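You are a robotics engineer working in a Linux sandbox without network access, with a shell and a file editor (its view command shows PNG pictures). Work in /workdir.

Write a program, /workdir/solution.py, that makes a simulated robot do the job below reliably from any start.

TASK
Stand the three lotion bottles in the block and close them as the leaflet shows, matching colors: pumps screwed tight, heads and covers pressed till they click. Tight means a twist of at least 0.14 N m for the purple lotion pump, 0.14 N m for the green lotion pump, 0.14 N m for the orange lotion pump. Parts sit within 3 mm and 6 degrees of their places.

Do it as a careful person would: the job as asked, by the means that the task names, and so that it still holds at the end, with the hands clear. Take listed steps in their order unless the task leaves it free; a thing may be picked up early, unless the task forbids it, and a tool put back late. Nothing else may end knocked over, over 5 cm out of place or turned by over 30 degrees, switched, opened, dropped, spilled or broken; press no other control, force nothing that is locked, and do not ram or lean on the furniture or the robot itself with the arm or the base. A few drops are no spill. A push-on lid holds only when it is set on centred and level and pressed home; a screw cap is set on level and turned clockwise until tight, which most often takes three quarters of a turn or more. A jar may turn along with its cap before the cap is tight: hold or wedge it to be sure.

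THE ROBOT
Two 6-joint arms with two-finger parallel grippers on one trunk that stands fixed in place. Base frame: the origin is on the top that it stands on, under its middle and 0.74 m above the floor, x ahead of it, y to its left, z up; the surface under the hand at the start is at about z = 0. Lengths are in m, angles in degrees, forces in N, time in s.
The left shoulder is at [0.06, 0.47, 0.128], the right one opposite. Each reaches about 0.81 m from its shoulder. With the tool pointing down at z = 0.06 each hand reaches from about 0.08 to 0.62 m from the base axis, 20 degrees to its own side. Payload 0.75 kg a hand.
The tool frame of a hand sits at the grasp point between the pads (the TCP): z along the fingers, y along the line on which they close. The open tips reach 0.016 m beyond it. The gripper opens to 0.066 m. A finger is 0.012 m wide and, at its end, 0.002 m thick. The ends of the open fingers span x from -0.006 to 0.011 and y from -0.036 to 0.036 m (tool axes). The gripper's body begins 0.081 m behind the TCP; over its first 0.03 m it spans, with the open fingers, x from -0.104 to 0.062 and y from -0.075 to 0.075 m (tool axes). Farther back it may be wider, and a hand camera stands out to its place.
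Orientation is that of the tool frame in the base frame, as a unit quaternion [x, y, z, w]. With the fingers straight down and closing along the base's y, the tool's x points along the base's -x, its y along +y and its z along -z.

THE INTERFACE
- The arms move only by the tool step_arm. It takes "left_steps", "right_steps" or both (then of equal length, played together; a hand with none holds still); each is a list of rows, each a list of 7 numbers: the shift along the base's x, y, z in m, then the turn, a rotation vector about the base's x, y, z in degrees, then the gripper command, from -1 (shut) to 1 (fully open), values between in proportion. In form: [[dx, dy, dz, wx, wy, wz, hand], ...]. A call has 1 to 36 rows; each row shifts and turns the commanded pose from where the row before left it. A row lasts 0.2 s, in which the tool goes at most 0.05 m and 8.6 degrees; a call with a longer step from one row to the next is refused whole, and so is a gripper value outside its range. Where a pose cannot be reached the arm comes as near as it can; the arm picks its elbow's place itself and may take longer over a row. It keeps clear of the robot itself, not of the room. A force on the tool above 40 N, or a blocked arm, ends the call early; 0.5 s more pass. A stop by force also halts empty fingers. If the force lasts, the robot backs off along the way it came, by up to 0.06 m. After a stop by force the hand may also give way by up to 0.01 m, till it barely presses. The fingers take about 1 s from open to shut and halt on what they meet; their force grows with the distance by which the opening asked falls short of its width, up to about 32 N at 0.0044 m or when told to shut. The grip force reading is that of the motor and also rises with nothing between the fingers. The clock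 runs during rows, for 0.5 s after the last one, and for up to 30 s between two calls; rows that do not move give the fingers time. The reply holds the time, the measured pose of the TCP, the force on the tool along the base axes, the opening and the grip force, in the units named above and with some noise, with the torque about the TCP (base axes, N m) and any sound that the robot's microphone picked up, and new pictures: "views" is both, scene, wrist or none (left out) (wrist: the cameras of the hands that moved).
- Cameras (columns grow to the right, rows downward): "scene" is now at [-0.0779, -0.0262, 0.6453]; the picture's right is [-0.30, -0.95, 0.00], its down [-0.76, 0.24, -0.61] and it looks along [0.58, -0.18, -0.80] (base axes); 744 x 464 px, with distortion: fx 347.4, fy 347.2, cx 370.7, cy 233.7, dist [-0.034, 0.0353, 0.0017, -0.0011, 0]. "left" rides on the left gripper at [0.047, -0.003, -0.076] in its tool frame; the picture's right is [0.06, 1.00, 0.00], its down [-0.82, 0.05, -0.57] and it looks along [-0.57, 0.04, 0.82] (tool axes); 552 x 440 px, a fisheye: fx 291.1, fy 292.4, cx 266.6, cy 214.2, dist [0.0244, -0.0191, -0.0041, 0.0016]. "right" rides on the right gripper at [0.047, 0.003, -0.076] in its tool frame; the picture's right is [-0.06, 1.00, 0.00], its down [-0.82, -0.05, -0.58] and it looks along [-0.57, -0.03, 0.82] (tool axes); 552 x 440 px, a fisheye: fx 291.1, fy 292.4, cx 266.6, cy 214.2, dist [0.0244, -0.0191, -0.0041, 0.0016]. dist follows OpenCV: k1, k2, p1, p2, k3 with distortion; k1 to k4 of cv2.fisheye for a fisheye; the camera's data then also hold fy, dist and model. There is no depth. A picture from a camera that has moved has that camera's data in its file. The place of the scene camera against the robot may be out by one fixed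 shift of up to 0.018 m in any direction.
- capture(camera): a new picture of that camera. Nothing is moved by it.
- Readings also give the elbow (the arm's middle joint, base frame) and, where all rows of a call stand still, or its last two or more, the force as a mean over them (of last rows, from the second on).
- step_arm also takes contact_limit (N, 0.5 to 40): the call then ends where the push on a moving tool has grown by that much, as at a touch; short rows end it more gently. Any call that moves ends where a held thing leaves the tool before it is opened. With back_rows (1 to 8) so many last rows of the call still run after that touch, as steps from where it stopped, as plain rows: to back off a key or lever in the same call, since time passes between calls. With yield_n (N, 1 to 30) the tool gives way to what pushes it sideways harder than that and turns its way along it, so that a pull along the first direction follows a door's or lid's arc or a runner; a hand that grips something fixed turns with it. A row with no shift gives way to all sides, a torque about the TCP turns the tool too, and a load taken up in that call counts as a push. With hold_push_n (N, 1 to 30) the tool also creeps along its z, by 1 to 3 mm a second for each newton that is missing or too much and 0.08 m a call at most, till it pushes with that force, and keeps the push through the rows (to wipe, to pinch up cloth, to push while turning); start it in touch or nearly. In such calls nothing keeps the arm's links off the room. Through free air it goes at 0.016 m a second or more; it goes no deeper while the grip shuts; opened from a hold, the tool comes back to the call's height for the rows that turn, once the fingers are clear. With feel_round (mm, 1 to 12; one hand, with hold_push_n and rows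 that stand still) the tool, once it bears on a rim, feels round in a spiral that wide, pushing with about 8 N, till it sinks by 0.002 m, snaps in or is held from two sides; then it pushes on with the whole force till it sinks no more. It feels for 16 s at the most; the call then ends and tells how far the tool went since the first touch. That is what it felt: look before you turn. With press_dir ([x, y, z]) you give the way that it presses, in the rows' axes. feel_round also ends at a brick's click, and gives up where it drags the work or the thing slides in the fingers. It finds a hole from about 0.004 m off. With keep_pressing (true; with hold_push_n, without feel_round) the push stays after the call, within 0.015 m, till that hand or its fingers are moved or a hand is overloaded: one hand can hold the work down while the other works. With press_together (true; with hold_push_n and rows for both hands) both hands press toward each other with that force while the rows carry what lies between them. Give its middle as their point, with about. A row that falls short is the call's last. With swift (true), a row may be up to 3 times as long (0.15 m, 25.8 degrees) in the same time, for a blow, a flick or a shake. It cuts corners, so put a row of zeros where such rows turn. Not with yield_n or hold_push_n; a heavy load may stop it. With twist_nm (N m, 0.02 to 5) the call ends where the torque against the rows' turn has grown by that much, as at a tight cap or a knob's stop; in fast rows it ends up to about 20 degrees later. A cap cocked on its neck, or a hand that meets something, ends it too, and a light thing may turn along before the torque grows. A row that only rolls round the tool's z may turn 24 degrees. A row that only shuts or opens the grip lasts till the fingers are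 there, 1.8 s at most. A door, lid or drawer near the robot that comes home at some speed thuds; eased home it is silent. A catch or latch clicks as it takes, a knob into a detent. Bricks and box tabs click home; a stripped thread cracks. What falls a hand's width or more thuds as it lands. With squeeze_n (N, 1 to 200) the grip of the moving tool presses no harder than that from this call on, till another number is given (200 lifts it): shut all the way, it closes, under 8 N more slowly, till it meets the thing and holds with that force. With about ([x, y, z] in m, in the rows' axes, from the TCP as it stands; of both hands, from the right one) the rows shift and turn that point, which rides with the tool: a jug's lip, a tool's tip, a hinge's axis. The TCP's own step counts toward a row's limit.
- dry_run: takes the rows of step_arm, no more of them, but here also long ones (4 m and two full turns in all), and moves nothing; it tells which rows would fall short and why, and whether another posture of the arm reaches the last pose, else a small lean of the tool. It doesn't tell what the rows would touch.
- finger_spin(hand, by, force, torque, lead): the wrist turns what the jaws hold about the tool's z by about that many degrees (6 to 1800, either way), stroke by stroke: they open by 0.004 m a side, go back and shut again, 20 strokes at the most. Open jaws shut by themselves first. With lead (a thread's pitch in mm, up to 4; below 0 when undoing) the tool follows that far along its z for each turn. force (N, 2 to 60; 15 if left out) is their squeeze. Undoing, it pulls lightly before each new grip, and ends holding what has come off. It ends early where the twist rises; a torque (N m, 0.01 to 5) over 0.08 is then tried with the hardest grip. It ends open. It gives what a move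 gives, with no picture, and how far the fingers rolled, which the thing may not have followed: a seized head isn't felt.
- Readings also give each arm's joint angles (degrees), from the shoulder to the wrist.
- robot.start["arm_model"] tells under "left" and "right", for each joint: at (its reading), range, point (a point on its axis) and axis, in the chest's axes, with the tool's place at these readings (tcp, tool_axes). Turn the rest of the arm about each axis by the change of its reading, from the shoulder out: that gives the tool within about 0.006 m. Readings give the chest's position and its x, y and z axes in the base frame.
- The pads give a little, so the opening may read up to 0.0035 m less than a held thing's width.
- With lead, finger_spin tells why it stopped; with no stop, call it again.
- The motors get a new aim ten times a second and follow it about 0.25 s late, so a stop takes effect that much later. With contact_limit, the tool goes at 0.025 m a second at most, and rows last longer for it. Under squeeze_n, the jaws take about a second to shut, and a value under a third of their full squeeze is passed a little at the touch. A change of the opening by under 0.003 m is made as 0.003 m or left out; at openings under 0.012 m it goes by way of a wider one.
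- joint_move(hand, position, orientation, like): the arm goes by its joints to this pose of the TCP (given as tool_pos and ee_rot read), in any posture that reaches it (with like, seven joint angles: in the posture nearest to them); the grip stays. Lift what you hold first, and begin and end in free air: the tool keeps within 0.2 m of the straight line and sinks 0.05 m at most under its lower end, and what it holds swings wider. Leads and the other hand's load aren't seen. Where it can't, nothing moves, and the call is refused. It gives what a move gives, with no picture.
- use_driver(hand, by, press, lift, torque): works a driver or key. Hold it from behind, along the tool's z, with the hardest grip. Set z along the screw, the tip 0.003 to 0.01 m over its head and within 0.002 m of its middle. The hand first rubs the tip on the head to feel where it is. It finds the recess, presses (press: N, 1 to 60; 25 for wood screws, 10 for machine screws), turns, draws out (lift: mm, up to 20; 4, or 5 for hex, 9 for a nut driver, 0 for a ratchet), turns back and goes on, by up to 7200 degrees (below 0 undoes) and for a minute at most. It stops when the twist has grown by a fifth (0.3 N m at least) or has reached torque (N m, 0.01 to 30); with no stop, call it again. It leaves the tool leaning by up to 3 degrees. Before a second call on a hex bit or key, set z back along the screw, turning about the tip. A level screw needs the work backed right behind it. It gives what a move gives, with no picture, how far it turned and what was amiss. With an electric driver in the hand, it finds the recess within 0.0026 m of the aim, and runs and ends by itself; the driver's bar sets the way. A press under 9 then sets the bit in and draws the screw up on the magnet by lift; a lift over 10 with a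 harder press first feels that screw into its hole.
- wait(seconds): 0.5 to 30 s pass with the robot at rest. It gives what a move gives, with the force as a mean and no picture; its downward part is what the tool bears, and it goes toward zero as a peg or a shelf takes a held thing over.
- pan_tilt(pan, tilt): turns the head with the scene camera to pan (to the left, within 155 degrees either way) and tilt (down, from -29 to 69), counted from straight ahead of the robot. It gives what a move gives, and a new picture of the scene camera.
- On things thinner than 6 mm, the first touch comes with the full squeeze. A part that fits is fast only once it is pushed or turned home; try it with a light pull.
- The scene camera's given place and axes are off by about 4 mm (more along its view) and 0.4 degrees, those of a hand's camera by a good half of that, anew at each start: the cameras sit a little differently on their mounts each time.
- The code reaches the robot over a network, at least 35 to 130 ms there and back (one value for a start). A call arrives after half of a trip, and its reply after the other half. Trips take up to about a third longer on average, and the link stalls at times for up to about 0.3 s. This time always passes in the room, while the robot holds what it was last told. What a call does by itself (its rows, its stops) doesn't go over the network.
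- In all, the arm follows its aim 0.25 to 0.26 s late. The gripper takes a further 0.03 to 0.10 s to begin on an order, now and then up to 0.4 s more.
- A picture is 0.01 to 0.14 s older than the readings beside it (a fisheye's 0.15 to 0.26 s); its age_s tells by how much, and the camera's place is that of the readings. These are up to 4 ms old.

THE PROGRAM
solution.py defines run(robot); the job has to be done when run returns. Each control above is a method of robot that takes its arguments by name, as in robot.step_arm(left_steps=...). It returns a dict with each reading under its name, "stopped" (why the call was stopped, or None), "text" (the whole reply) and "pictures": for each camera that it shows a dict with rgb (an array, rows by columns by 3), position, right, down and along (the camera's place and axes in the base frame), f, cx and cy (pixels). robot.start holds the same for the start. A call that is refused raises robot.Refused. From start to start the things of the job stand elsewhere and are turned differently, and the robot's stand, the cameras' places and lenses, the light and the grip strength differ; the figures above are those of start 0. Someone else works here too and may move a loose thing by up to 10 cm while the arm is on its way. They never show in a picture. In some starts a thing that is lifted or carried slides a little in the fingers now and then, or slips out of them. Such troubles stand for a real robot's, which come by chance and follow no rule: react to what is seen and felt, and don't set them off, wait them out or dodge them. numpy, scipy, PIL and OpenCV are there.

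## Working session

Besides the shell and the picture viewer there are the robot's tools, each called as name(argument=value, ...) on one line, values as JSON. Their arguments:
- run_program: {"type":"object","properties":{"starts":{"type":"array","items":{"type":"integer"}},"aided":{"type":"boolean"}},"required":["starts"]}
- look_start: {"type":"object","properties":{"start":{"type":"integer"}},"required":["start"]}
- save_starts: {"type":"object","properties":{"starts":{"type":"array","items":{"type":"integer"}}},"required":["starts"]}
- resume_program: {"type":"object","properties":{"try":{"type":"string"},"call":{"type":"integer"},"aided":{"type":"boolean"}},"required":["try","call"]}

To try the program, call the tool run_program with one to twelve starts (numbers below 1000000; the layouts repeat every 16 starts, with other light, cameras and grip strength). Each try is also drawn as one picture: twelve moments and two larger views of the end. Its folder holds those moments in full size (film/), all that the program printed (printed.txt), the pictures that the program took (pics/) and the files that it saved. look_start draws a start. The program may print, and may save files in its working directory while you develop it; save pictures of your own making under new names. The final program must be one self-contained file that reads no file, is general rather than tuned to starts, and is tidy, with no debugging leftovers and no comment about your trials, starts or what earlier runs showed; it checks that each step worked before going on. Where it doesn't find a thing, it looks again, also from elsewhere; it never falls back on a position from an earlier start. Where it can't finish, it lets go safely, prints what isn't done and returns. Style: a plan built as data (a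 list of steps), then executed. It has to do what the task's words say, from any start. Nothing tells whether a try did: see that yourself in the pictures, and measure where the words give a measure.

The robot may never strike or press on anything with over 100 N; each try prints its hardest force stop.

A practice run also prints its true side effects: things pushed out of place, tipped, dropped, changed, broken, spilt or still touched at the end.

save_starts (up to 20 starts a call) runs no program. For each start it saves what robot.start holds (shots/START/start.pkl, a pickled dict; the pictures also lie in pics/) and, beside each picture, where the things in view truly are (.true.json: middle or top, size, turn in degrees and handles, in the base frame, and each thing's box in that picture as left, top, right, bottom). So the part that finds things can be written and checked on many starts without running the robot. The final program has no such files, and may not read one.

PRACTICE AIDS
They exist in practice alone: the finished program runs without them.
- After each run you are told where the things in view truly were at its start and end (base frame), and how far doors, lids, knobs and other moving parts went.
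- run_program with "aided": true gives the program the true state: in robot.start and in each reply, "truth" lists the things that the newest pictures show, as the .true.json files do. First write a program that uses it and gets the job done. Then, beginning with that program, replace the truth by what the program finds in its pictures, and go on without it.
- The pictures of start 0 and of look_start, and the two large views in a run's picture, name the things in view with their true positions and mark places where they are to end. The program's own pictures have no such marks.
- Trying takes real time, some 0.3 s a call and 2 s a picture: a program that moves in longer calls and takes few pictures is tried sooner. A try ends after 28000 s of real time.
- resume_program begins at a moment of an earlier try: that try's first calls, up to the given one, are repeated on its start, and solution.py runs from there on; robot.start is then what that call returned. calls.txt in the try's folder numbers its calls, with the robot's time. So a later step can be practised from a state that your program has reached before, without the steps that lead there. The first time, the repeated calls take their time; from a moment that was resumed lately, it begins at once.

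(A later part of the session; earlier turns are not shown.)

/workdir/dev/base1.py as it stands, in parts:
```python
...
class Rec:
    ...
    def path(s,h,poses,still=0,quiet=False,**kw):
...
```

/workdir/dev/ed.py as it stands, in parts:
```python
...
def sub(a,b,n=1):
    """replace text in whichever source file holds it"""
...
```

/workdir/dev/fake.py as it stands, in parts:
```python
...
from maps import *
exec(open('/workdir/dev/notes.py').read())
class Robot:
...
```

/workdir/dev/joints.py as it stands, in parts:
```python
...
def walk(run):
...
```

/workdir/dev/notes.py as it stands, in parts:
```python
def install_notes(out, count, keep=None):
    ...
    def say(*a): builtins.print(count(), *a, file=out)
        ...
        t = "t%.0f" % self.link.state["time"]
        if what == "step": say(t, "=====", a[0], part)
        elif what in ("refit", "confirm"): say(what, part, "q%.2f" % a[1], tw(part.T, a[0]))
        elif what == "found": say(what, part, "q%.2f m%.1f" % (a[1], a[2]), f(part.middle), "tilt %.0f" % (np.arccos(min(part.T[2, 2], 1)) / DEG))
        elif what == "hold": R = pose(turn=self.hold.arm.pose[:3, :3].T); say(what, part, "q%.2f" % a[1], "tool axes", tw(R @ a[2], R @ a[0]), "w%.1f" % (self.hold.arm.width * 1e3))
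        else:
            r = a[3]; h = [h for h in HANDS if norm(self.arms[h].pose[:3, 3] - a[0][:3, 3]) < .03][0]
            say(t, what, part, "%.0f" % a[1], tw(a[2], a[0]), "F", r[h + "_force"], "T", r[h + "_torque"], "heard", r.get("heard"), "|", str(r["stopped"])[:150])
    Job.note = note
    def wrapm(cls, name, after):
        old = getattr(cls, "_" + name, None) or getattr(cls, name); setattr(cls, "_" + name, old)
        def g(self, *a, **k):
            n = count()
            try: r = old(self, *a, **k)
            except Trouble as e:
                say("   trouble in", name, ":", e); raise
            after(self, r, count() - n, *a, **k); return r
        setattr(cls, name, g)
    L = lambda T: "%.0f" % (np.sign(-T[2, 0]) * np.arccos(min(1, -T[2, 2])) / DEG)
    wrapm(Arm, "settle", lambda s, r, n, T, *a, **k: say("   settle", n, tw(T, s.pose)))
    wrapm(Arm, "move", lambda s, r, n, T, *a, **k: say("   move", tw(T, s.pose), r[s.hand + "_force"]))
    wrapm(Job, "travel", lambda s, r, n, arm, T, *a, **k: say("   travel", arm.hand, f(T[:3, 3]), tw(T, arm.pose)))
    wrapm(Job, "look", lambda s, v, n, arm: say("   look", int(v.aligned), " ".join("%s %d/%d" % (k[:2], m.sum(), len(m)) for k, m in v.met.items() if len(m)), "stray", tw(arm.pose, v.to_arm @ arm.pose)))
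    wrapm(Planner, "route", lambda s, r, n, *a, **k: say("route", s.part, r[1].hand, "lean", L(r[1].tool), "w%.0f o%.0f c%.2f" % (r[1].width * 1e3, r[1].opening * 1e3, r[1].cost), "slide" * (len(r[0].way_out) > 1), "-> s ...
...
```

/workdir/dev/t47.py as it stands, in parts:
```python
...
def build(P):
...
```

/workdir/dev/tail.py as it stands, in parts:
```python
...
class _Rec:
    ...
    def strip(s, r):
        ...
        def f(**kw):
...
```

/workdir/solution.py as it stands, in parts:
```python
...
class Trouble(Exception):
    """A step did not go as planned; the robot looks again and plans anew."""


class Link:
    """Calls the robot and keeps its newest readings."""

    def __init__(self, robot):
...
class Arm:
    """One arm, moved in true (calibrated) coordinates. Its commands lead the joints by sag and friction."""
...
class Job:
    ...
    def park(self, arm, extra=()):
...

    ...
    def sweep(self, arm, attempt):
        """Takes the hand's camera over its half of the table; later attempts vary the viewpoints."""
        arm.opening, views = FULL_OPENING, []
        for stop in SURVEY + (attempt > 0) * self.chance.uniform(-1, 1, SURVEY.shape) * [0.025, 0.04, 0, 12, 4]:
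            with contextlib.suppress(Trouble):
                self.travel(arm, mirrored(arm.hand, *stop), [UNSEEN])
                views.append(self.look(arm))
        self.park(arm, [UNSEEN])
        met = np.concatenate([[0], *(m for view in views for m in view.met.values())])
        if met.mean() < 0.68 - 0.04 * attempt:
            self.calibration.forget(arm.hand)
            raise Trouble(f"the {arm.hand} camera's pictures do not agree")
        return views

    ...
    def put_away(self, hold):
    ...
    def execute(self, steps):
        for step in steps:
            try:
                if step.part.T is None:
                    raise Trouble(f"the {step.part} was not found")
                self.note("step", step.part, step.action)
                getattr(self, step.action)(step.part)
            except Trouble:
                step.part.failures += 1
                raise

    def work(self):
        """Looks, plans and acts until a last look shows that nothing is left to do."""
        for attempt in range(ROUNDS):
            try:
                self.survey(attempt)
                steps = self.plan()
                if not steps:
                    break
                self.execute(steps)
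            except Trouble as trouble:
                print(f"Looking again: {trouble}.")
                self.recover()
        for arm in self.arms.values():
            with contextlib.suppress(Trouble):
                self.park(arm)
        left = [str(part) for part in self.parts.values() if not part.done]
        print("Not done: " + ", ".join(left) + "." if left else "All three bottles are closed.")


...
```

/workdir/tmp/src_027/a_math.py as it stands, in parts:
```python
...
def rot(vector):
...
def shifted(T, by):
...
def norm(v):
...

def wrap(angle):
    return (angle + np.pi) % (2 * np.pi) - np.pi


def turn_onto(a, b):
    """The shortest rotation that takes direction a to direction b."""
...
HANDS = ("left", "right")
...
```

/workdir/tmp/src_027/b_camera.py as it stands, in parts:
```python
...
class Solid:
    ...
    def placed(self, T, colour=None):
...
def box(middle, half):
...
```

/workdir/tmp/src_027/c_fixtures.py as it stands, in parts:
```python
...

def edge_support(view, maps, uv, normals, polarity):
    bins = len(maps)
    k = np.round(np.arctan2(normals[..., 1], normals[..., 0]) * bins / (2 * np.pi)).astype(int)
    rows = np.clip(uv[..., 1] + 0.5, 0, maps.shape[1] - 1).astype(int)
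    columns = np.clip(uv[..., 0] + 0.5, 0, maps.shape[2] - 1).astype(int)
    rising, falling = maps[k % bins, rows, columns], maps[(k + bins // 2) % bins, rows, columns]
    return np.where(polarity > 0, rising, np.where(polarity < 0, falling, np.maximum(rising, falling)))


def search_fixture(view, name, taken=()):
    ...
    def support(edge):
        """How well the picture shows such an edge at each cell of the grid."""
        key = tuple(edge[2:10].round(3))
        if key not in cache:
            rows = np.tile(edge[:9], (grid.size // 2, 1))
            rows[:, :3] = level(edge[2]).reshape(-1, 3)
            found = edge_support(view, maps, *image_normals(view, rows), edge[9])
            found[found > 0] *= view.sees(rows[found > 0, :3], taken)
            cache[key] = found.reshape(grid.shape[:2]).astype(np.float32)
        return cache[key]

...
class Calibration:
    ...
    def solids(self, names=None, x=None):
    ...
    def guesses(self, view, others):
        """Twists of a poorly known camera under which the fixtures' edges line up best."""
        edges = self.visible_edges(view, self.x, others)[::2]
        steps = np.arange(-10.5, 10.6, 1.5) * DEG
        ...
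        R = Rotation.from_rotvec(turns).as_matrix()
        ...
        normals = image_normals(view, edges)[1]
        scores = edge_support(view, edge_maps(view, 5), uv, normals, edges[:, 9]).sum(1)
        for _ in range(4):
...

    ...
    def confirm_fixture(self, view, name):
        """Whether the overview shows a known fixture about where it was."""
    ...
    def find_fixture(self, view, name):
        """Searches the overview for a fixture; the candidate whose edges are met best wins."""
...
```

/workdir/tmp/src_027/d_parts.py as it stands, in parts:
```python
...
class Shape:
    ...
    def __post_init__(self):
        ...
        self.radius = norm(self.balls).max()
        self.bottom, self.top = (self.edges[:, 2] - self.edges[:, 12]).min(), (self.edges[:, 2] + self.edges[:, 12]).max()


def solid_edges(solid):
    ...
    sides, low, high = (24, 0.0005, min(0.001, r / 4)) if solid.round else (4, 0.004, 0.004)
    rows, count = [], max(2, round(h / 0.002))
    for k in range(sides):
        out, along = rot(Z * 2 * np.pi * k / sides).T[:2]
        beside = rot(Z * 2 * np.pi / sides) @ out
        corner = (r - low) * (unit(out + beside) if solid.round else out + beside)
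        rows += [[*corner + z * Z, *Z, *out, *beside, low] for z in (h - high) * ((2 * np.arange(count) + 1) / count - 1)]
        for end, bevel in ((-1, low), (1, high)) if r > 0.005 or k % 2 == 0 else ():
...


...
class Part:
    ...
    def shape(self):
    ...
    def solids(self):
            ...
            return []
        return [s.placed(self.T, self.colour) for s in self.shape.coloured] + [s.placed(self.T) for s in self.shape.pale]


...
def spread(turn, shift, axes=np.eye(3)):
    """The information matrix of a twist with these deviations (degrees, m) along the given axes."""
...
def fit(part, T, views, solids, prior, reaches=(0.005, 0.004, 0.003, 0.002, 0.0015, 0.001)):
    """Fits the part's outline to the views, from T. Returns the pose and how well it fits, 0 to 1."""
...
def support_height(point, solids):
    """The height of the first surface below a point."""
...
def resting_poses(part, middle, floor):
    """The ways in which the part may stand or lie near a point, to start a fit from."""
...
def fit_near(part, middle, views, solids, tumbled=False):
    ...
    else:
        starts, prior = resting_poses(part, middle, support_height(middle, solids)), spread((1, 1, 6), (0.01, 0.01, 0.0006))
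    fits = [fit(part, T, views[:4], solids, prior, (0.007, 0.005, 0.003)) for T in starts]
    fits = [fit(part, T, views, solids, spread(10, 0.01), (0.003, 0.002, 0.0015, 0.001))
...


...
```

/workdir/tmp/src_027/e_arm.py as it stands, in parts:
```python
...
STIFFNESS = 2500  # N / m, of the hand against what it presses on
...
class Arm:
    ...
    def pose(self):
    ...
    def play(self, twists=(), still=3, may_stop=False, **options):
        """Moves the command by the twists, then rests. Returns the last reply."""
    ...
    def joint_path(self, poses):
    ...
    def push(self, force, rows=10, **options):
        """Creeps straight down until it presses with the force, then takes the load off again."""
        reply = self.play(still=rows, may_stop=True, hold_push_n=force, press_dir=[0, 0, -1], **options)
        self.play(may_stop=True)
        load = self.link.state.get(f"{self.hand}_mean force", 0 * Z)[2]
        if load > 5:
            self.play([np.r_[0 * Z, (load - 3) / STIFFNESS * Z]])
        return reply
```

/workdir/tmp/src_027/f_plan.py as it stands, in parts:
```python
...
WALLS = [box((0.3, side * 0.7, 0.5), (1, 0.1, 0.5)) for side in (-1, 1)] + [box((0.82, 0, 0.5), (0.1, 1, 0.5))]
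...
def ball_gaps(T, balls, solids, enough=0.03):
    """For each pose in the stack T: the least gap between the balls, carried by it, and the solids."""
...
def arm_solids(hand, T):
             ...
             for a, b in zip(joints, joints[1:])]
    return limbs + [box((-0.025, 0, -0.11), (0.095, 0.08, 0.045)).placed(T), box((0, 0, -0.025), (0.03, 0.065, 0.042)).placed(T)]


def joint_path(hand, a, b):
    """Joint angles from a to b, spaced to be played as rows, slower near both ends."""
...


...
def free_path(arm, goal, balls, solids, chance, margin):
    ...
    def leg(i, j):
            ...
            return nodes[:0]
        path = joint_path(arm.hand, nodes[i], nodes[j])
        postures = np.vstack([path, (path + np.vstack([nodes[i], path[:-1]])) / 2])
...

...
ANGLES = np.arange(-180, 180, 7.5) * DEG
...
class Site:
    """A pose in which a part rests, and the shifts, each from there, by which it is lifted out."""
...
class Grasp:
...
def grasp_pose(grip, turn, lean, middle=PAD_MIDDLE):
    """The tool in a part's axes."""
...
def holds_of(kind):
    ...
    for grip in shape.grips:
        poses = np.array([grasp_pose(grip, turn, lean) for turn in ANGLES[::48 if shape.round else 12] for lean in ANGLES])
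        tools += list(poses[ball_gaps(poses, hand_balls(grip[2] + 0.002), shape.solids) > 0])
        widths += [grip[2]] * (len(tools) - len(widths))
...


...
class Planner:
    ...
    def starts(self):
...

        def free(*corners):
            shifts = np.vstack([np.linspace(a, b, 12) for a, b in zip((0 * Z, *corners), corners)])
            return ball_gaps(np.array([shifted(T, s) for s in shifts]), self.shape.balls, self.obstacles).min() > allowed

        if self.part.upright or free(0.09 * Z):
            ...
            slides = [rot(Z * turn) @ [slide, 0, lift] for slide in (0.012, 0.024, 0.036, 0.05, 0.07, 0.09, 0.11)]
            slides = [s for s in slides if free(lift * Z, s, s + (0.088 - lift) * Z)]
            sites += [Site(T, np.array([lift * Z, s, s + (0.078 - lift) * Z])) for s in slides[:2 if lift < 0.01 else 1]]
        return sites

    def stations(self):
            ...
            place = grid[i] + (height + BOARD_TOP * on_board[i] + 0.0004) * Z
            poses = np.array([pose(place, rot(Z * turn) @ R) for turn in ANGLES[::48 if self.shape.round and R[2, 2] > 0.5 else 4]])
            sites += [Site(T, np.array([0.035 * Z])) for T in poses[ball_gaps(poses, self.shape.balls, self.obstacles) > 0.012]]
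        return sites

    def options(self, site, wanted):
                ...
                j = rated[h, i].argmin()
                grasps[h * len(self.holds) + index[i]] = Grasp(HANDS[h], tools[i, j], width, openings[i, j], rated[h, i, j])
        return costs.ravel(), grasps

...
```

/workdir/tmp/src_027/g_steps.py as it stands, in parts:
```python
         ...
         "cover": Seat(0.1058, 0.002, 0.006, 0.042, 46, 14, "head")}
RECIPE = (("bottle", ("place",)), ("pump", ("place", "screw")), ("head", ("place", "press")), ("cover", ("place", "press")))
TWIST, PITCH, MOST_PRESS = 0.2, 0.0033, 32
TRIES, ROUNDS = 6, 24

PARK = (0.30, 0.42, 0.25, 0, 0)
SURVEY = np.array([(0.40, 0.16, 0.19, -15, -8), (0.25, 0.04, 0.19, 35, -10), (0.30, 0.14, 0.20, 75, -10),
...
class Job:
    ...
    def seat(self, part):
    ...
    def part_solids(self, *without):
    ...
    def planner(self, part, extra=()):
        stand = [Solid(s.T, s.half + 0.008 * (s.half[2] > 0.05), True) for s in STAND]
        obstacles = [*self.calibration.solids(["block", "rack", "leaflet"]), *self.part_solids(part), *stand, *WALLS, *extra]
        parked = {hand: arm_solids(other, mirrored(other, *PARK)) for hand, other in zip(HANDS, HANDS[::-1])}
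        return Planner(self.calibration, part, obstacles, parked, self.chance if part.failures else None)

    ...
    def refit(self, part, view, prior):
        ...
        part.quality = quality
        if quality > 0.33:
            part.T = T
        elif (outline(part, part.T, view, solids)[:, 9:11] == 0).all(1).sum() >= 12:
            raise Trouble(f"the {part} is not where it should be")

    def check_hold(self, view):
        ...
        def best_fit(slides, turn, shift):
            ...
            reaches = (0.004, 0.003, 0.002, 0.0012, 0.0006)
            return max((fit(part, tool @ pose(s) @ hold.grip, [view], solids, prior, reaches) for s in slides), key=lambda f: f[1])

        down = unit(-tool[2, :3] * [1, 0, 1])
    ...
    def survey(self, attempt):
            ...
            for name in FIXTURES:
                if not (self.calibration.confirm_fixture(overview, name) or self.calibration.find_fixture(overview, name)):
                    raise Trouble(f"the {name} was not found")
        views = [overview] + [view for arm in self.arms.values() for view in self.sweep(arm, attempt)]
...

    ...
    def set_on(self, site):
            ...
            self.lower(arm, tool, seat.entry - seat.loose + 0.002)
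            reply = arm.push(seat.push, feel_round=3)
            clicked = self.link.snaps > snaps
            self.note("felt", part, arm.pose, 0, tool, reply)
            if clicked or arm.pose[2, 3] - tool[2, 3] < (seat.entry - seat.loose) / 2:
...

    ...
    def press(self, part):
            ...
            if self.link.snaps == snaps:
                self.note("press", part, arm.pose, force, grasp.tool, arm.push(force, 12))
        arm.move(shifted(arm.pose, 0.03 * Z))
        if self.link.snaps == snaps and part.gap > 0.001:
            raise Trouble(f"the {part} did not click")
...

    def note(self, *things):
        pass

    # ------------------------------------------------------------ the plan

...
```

```bash
cd /workdir && cat > tmp/e1.py <<'EOF'
import sys; sys.path.insert(0,'/workdir/dev')
from ed import *
# long lines
sub("""        self.bottom, self.top = (self.edges[:, 2] - self.edges[:, 12]).min(), (self.edges[:, 2] + self.edges[:, 12]).max()
""","""        self.bottom = (self.edges[:, 2] - self.edges[:, 12]).min()
        self.top = (self.edges[:, 2] + self.edges[:, 12]).max()
""")
sub("""    rows, count = [], max(2, round(h / 0.002))
""","""    rows, count = [], max(2, round(h / 0.002))
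    heights = (h - high) * ((2 * np.arange(count) + 1) / count - 1)
""")
sub("""for z in (h - high) * ((2 * np.arange(count) + 1) / count - 1)]""","""for z in heights]""")
sub("""        return [s.placed(self.T, self.colour) for s in self.shape.coloured] + [s.placed(self.T) for s in self.shape.pale]
""","""        coloured = [s.placed(self.T, self.colour) for s in self.shape.coloured]
        return coloured + [s.placed(self.T) for s in self.shape.pale]
""")
sub("""        starts, prior = resting_poses(part, middle, support_height(middle, solids)), spread((1, 1, 6), (0.01, 0.01, 0.0006))
""","""        starts = resting_poses(part, middle, support_height(middle, solids))
        prior = spread((1, 1, 6), (0.01, 0.01, 0.0006))
""")
sub("""    return limbs + [box((-0.025, 0, -0.11), (0.095, 0.08, 0.045)).placed(T), box((0, 0, -0.025), (0.03, 0.065, 0.042)).placed(T)]
""","""    body, fingers = box((-0.025, 0, -0.11), (0.095, 0.08, 0.045)), box((0, 0, -0.025), (0.03, 0.065, 0.042))
    return [*limbs, body.placed(T), fingers.placed(T)]
""")
sub("""        poses = np.array([grasp_pose(grip, turn, lean) for turn in ANGLES[::48 if shape.round else 12] for lean in ANGLES])
""","""        turns = ANGLES[::48 if shape.round else 12]
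        poses = np.array([grasp_pose(grip, turn, lean) for turn in turns for lean in ANGLES])
""")
sub("""            shifts = np.vstack([np.linspace(a, b, 12) for a, b in zip((0 * Z, *corners), corners)])
            return ball_gaps(np.array([shifted(T, s) for s in shifts]), self.shape.balls, self.obstacles).min() > allowed
""","""            poses = [shifted(T, s) for a, b in zip((0 * Z, *corners), corners) for s in np.linspace(a, b, 12)]
            return ball_gaps(np.array(poses), self.shape.balls, self.obstacles).min() > allowed
""")
sub("""            slides = [s for s in slides if free(lift * Z, s, s + (0.088 - lift) * Z)]
            sites += [Site(T, np.array([lift * Z, s, s + (0.078 - lift) * Z])) for s in slides[:2 if lift < 0.01 else 1]]
""","""            slides = [s for s in slides if free(lift * Z, s, s + (0.088 - lift) * Z)][:2 if lift < 0.01 else 1]
            sites += [Site(T, np.array([lift * Z, s, s + (0.078 - lift) * Z])) for s in slides]
""")
sub("""            poses = np.array([pose(place, rot(Z * turn) @ R) for turn in ANGLES[::48 if self.shape.round and R[2, 2] > 0.5 else 4]])
            sites += [Site(T, np.array([0.035 * Z])) for T in poses[ball_gaps(poses, self.shape.balls, self.obstacles) > 0.012]]
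""","""            turns = ANGLES[::48 if self.shape.round and R[2, 2] > 0.5 else 4]
            poses = np.array([pose(place, rot(Z * turn) @ R) for turn in turns])
            roomy = ball_gaps(poses, self.shape.balls, self.obstacles) > 0.012
            sites += [Site(T, np.array([0.035 * Z])) for T in poses[roomy]]
""")
sub("""                grasps[h * len(self.holds) + index[i]] = Grasp(HANDS[h], tools[i, j], width, openings[i, j], rated[h, i, j])
""","""                grasp = Grasp(HANDS[h], tools[i, j], width, openings[i, j], rated[h, i, j])
                grasps[h * len(self.holds) + index[i]] = grasp
""")
sub("""RECIPE = (("bottle", ("place",)), ("pump", ("place", "screw")), ("head", ("place", "press")), ("cover", ("place", "press")))
""","""RECIPE = (("bottle", ("place",)),
          ("pump", ("place", "screw")),
          ("head", ("place", "press")),
          ("cover", ("place", "press")))
""")
sub("""        obstacles = [*self.calibration.solids(["block", "rack", "leaflet"]), *self.part_solids(part), *stand, *WALLS, *extra]
""","""        fixtures = self.calibration.solids(["block", "rack", "leaflet"])
        obstacles = [*fixtures, *self.part_solids(part), *stand, *WALLS, *extra]
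""")
sub("""            return max((fit(part, tool @ pose(s) @ hold.grip, [view], solids, prior, reaches) for s in slides), key=lambda f: f[1])
""","""            starts = [tool @ pose(slide) @ hold.grip for slide in slides]
            return max((fit(part, start, [view], solids, prior, reaches) for start in starts), key=lambda f: f[1])
""")
sub("""                if not (self.calibration.confirm_fixture(overview, name) or self.calibration.find_fixture(overview, name)):
                    raise""","""                known = self.calibration.confirm_fixture(overview, name)
                if not (known or self.calibration.find_fixture(overview, name)):
                    raise""")
# notes only on lines of their own
sub("""            reply = arm.push(seat.push, feel_round=3)
""","""            arm.push(seat.push, feel_round=3)
""")
sub("""self.note("felt", part, arm.pose, 0, tool, reply)""","""self.note("felt", part, arm.pose, 0, tool, arm.last_push)""")
sub("""                self.note("press", part, arm.pose, force, grasp.tool, arm.push(force, 12))
""","""                arm.push(force, 12)
                self.note("press", part, arm.pose, force, grasp.tool, arm.last_push)
""")
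sub("""        reply = self.play(still=rows, may_stop=True, hold_push_n=force, press_dir=[0, 0, -1], **options)
""","""        self.play(still=rows, may_stop=True, hold_push_n=force, press_dir=[0, 0, -1], **options)
""")
sub("""            self.play([np.r_[0 * Z, (load - 3) / STIFFNESS * Z]])
        return reply
""","""            self.play([np.r_[0 * Z, (load - 3) / STIFFNESS * Z]])
""")
sub("""    def note(self, *things):
        pass

""","")
sub("""        if quality > 0.33:
            part.T = T
""","""        if quality > (0.24 if norm(T[:3, 3] - part.middle) < 0.002 else 0.33):
            part.T = T
""")
sub("def joint_path(hand, a, b):","def glide(hand, a, b):")
sub("path = joint_path(arm.hand, nodes[i], nodes[j])","path = glide(arm.hand, nodes[i], nodes[j])")
EOF
python3 tmp/e1.py && tail -3 src/e_arm.py && awk 'length>120 {print FILENAME": "FNR": "length}' src/*.py; grep -n "joint_path" dev/*.py | head; grep -n "note" dev/fake.py
```

```text
        load = self.link.state.get(f"{self.hand}_mean force", 0 * Z)[2]
        if load > 5:
            self.play([np.r_[0 * Z, (load - 3) / STIFFNESS * Z]])
dev/t27.py:14:            R=[why(joint_path(arm.hand,ends[e],n)) for n in N[a&b]]; print('   edges gap ok',sum(r[0].all() for r in R),'posture',sum(r[1].all() for r in R))
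3:exec(open('/workdir/dev/notes.py').read())
47:    out=open(f'/workdir/tmp/fake{n}.txt','w',buffering=1); install_notes(out,lambda:R.n); t=time.time(); print(n,end=' ')
```

```bash
cd /workdir && cat > tmp/e1.py <<'EOF'
import sys; sys.path.insert(0,'/workdir/dev')
from ed import *
sub('''    """A step did not go as planned; the robot looks again and plans anew."""

''','''    """A step did not go as planned; the robot looks again and plans anew."""


SETBACKS = (Trouble, ValueError, IndexError)  # the latter two arise where a fit or search has nothing to go by

''')
sub("""            except Trouble:
                step.part.failures += 1""","""            except SETBACKS:
                step.part.failures += 1""")
sub("""            except Trouble as trouble:
                print(f"Looking again""","""            except SETBACKS as trouble:
                print(f"Looking again""")
sub("""            with contextlib.suppress(Trouble):
                self.put_away(hold)""","""            with contextlib.suppress(*SETBACKS):
                self.put_away(hold)""")
sub("""            with contextlib.suppress(Trouble):
                if arm.opening == 0""","""            with contextlib.suppress(*SETBACKS):
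                if arm.opening == 0""")
sub("""            with contextlib.suppress(Trouble):
                self.park(arm)
        left""","""            with contextlib.suppress(*SETBACKS):
                self.park(arm)
        left""")
EOF
python3 tmp/e1.py
python3 - <<'EOF'
p='/workdir/dev/notes.py'; s=open(p).read()
s=s.replace('''    Job.note = note
''','''    Job.note = note
    _play = getattr(Arm, "_play", None) or Arm.play; Arm._play = _play
    def play(self, *a, **k):
        r = _play(self, *a, **k)
        if "hold_push_n" in k: self.last_push = r
        return r
    Arm.play = play
''')
s=s.replace('''            except Trouble as e:
                say("   trouble in", name, ":", e); raise''','''            except Trouble as e:
                say("   trouble in", name, ":", e); raise
            except Exception as e:
                import traceback; say("   ERROR trouble in", name, ":", traceback.format_exc()); raise''')
open(p,'w').write(s)
EOF
cat > build.sh <<'EOF'
#!/bin/bash
# build.sh [final]
cd /workdir
if [ "$1" = final ]; then cat src/[a-g]_*.py | grep -v '^ *self\.note(' > solution.py
else cat src/[a-g]_*.py dev/notes.py dev/tail.py > solution.py; fi
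python3 -m py_compile solution.py && wc -l solution.py
EOF
./build.sh final && grep -n "note\|print" solution.py
cat > dev/lint.py <<'EOF'
import ast,re,collections
src=open('/workdir/solution.py').read(); t=ast.parse(src)
words=collections.Counter(re.findall(r'[A-Za-z_]\w*',src))
for n in ast.walk(t):
    if isinstance(n,(ast.FunctionDef,ast.ClassDef)) and words[n.name]<2 and not n.name.startswith('__'): print('unused def',n.name)
    if isinstance(n,ast.Attribute) and isinstance(n.ctx,ast.Store) and words[n.attr]<2: print('unused attr',n.attr)
    if isinstance(n,ast.FunctionDef):
        st={x.id for x in ast.walk(n) if isinstance(x,ast.Name) and isinstance(x.ctx,ast.Store)}|{a.arg for a in n.args.args}
        ld={x.id for x in ast.walk(n) if isinstance(x,ast.Name) and isinstance(x.ctx,ast.Load)}
        for v in st-ld-{'_','self'}: print('unused local',n.name,v)
for n in t.body:
    for x in ast.walk(n) if isinstance(n,ast.Assign) else []:
        if isinstance(x,ast.Name) and isinstance(x.ctx,ast.Store) and words[x.id]<2: print('unused const',x.id)
    if isinstance(n,(ast.Import,ast.ImportFrom)):
        for a in n.names:
            if words[(a.asname or a.name)]<2: print('unused import',a.name)
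loads={x.attr for x in ast.walk(t) if isinstance(x,ast.Attribute) and isinstance(x.ctx,ast.Load)}
for a in {x.attr for x in ast.walk(t) if isinstance(x,ast.Attribute) and isinstance(x.ctx,ast.Store)}-loads: print('never read attr',a)
for i,l in enumerate(src.split('\n'),1):
    if len(l)>120 or l!=l.rstrip(): print('line',i,len(l))
print('blank runs',len(re.findall(r'\n\n\n\n',src)))
EOF
python3 dev/lint.py; grep -n -B3 -A3 "^# -----" solution.py | head -120
```

```text
2090 solution.py
2080:                print(f"Looking again: {trouble}.")
2086:        print("Not done: " + ", ".join(left) + "." if left else "All three bottles are closed.")
unused def wrap
unused local edge_support view
unused local search_fixture score
unused local label_sign part
blank runs 1
9-from scipy import ndimage
10-from scipy.spatial.transform import Rotation
11-
12:# ---------------------------------------------------------------- poses (4 x 4 matrices; m, rad)
13-
14-DEG = np.pi / 180
15-X, Y, Z = np.eye(3)
--
81-    return rot(Z * yaw) @ rot(Y * (np.pi - lean))
82-
83-
84:# ---------------------------------------------------------------- arm kinematics
85-
86-HANDS = ("left", "right")
87-SIDE = {"left": -1.0, "right": 1.0}
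--
139-    return min(both, key=lambda q: np.abs(q - like).sum())
140-
141-
142:# ---------------------------------------------------------------- solids
143-
144-@dataclass
145-class Solid:
--
190-    return [s for s in solids if s.distance(line).min() < radius + 0.005]
191-
192-
193:# ---------------------------------------------------------------- pictures
194-
195-COLOURS = ("purple", "green", "orange")
196-HUES = {"purple": (264, 16, (0.10, 0.22, 0.30, 0.38)), "green": (138, 20, (0.10, 0.18, 0.24, 0.33)),
--
316-    return offsets, score[rows, best] * np.exp(0.5 * (steps[best] / (0.8 * reach)) ** 2)
317-
318-
319:# ---------------------------------------------------------------- block, board, rack and leaflet
320-
321-TABLE = box((0.3, 0, -0.1), (1, 1, 0.1003))
322-BOARD_TOP, BOARD_HALF = 0.010, (0.1592, 0.3292)
--
637-
638-
639-
640:# ---------------------------------------------------------------- the parts
641-
642-@dataclass
643-class Shape:
--
973-            solids += part.solids
974-
975-
976:# ---------------------------------------------------------------- driving an arm
977-
978-FULL_OPENING = 0.066
979-CAMERA, SIGHT = np.array([0.047, 0, -0.0757]), unit(np.array([-0.57, 0, 0.82]))  # in tool axes
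--
1161-            self.play([np.r_[0 * Z, (load - 3) / STIFFNESS * Z]])
1162-
1163-
1164:# ---------------------------------------------------------------- clearance and paths
1165-
1166-JOINT_LOW = np.array([-170, -25, 26, -165, 15, -168]) * DEG
1167-JOINT_HIGH = np.array([170, 67, 160, 165, 120, 168]) * DEG
--
1292-    return None
1293-
1294-
1295:# ---------------------------------------------------------------- grasps, and routes by way of regrasps
1296-
1297-PAD_MIDDLE, TIP_REACH = 0.0027, 0.016
1298-ANGLES = np.arange(-180, 180, 7.5) * DEG
--
1535-        return HANDS[h], tools[i]
1536-
1537-
1538:# ---------------------------------------------------------------- the job
1539-
1540-@dataclass
1541-class Seat:
```

```bash
cd /workdir && cat > tmp/e1.py <<'EOF'
import sys; sys.path.insert(0,'/workdir/dev')
from ed import *
sub('''def wrap(angle):
    return (angle + np.pi) % (2 * np.pi) - np.pi


''','')
sub("def edge_support(view, maps,","def edge_support(maps,")
sub("edge_support(view, maps, *image","edge_support(maps, *image")
sub("edge_support(view, edge_maps","edge_support(edge_maps")
EOF
python3 tmp/e1.py; tail -c 100 src/c_fixtures.py | od -c | tail -3; python3 - <<'EOF'
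import glob
for i,f in enumerate(sorted(glob.glob('/workdir/src/[a-g]_*.py'))):
    s=open(f).read().strip('\n')+'\n'
    open(f,'w').write(('\n\n' if i else '')+s)
EOF
grep -n "wrap(" dev/*.py | head; ./build.sh final; python3 dev/lint.py; ./build.sh; cd dev; head -12 fake.py; bash allfake.sh "8 7" "14 15"
```

```text
0000120   n       b   e   s   t       i   s       n   o   t       N   o
0000140   n   e  \n  \n
0000144
dev/kin0.py:18:def wrap(a): return (a+np.pi)%(2*np.pi)-np.pi
dev/kin0.py:27:    A=np.array([s*psi,q2,g+b-q2,s*q5,q6,s*q7]); B=A.copy(); B[3]=wrap(A[3]+np.pi);B[4]=-q6;B[5]=wrap(A[5]+np.pi)
dev/t19.py:14:        lab='' if p.kind!='bottle' or tr['tilt'] else ' y%.0f'%(wrap(np.arctan2(p.T[1,0],p.T[0,0])-(tr['yaw']+90)*DEG)/DEG)
dev/t22.py:7:        T=min([p.T@pose(turn=rot(Z*k*np.pi/2)) for k in range(4)],key=lambda T:abs(wrap(np.arctan2(T[1,0],T[0,0])-(t['yaw']+90)*DEG)))
dev/t23.py:7:        if p.kind=='bottle': lab.append('%.1f'%m+(' lying label z%.1f'%-p.T[2,0] if t['tilt'] else '' if abs(wrap(np.arctan2(p.T[1,0],p.T[0,0])-(t['yaw']+90)*DEG))<.1 else ' WRONG'))
2085 solution.py
unused local search_fixture score
unused local label_sign part
blank runs 0
2184 solution.py
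"""kinematic dry run of the job: no vision, perfect arms"""
from maps import *
exec(open('/workdir/dev/notes.py').read())
class Robot:
    class Refused(Exception): pass
    def __init__(s,cal):
        s.T={h:forward(h,cal.joints(h,mirrored(h,*PARK))) for h in HANDS}; s.w={h:.066 for h in HANDS}; s.n=0; s.t=0; s.turned=0; s.C={h:forward(h,(q:=inverse(h,s.T[h]))+sag(h,q)) for h in HANDS}; s.start=s.state()
    def state(s,**k):
        r=dict(time=s.t,stopped=None,text='',**{}); 
        for h in HANDS:
            r.update({h+'_tool_pos':s.T[h][:3,3],h+'_ee_rot':Rotation.from_matrix(s.T[h][:3,:3]).as_quat(),h+'_joint angles':np.insert(inverse(h,s.T[h]),2,0)/DEG,h+'_gripper_width':s.w[h],h+'_force':0,h+'_torque':np.zeros(3),h+'_mean force':np.zeros(3)})
        r.update(k); return r
8 ok   cpu 44 t 913 calls 381 legs 18 [' set_aside green pump'] max cost 2.16
7 ok   cpu 27 t 731 calls 310 legs 13 [] max cost 0.76
14 ok   cpu 21 t 806 calls 339 legs 15 [] max cost 0.45
15 ok   cpu 37 t 779 calls 328 legs 14 [] max cost 0.41
```

```bash
cd /workdir && ./build.sh final && cp solution.py tmp/final_028.py && md5sum solution.py
```

```text
2085 solution.py
2639044715a7d53769f03502bad1fd3e  solution.py
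```

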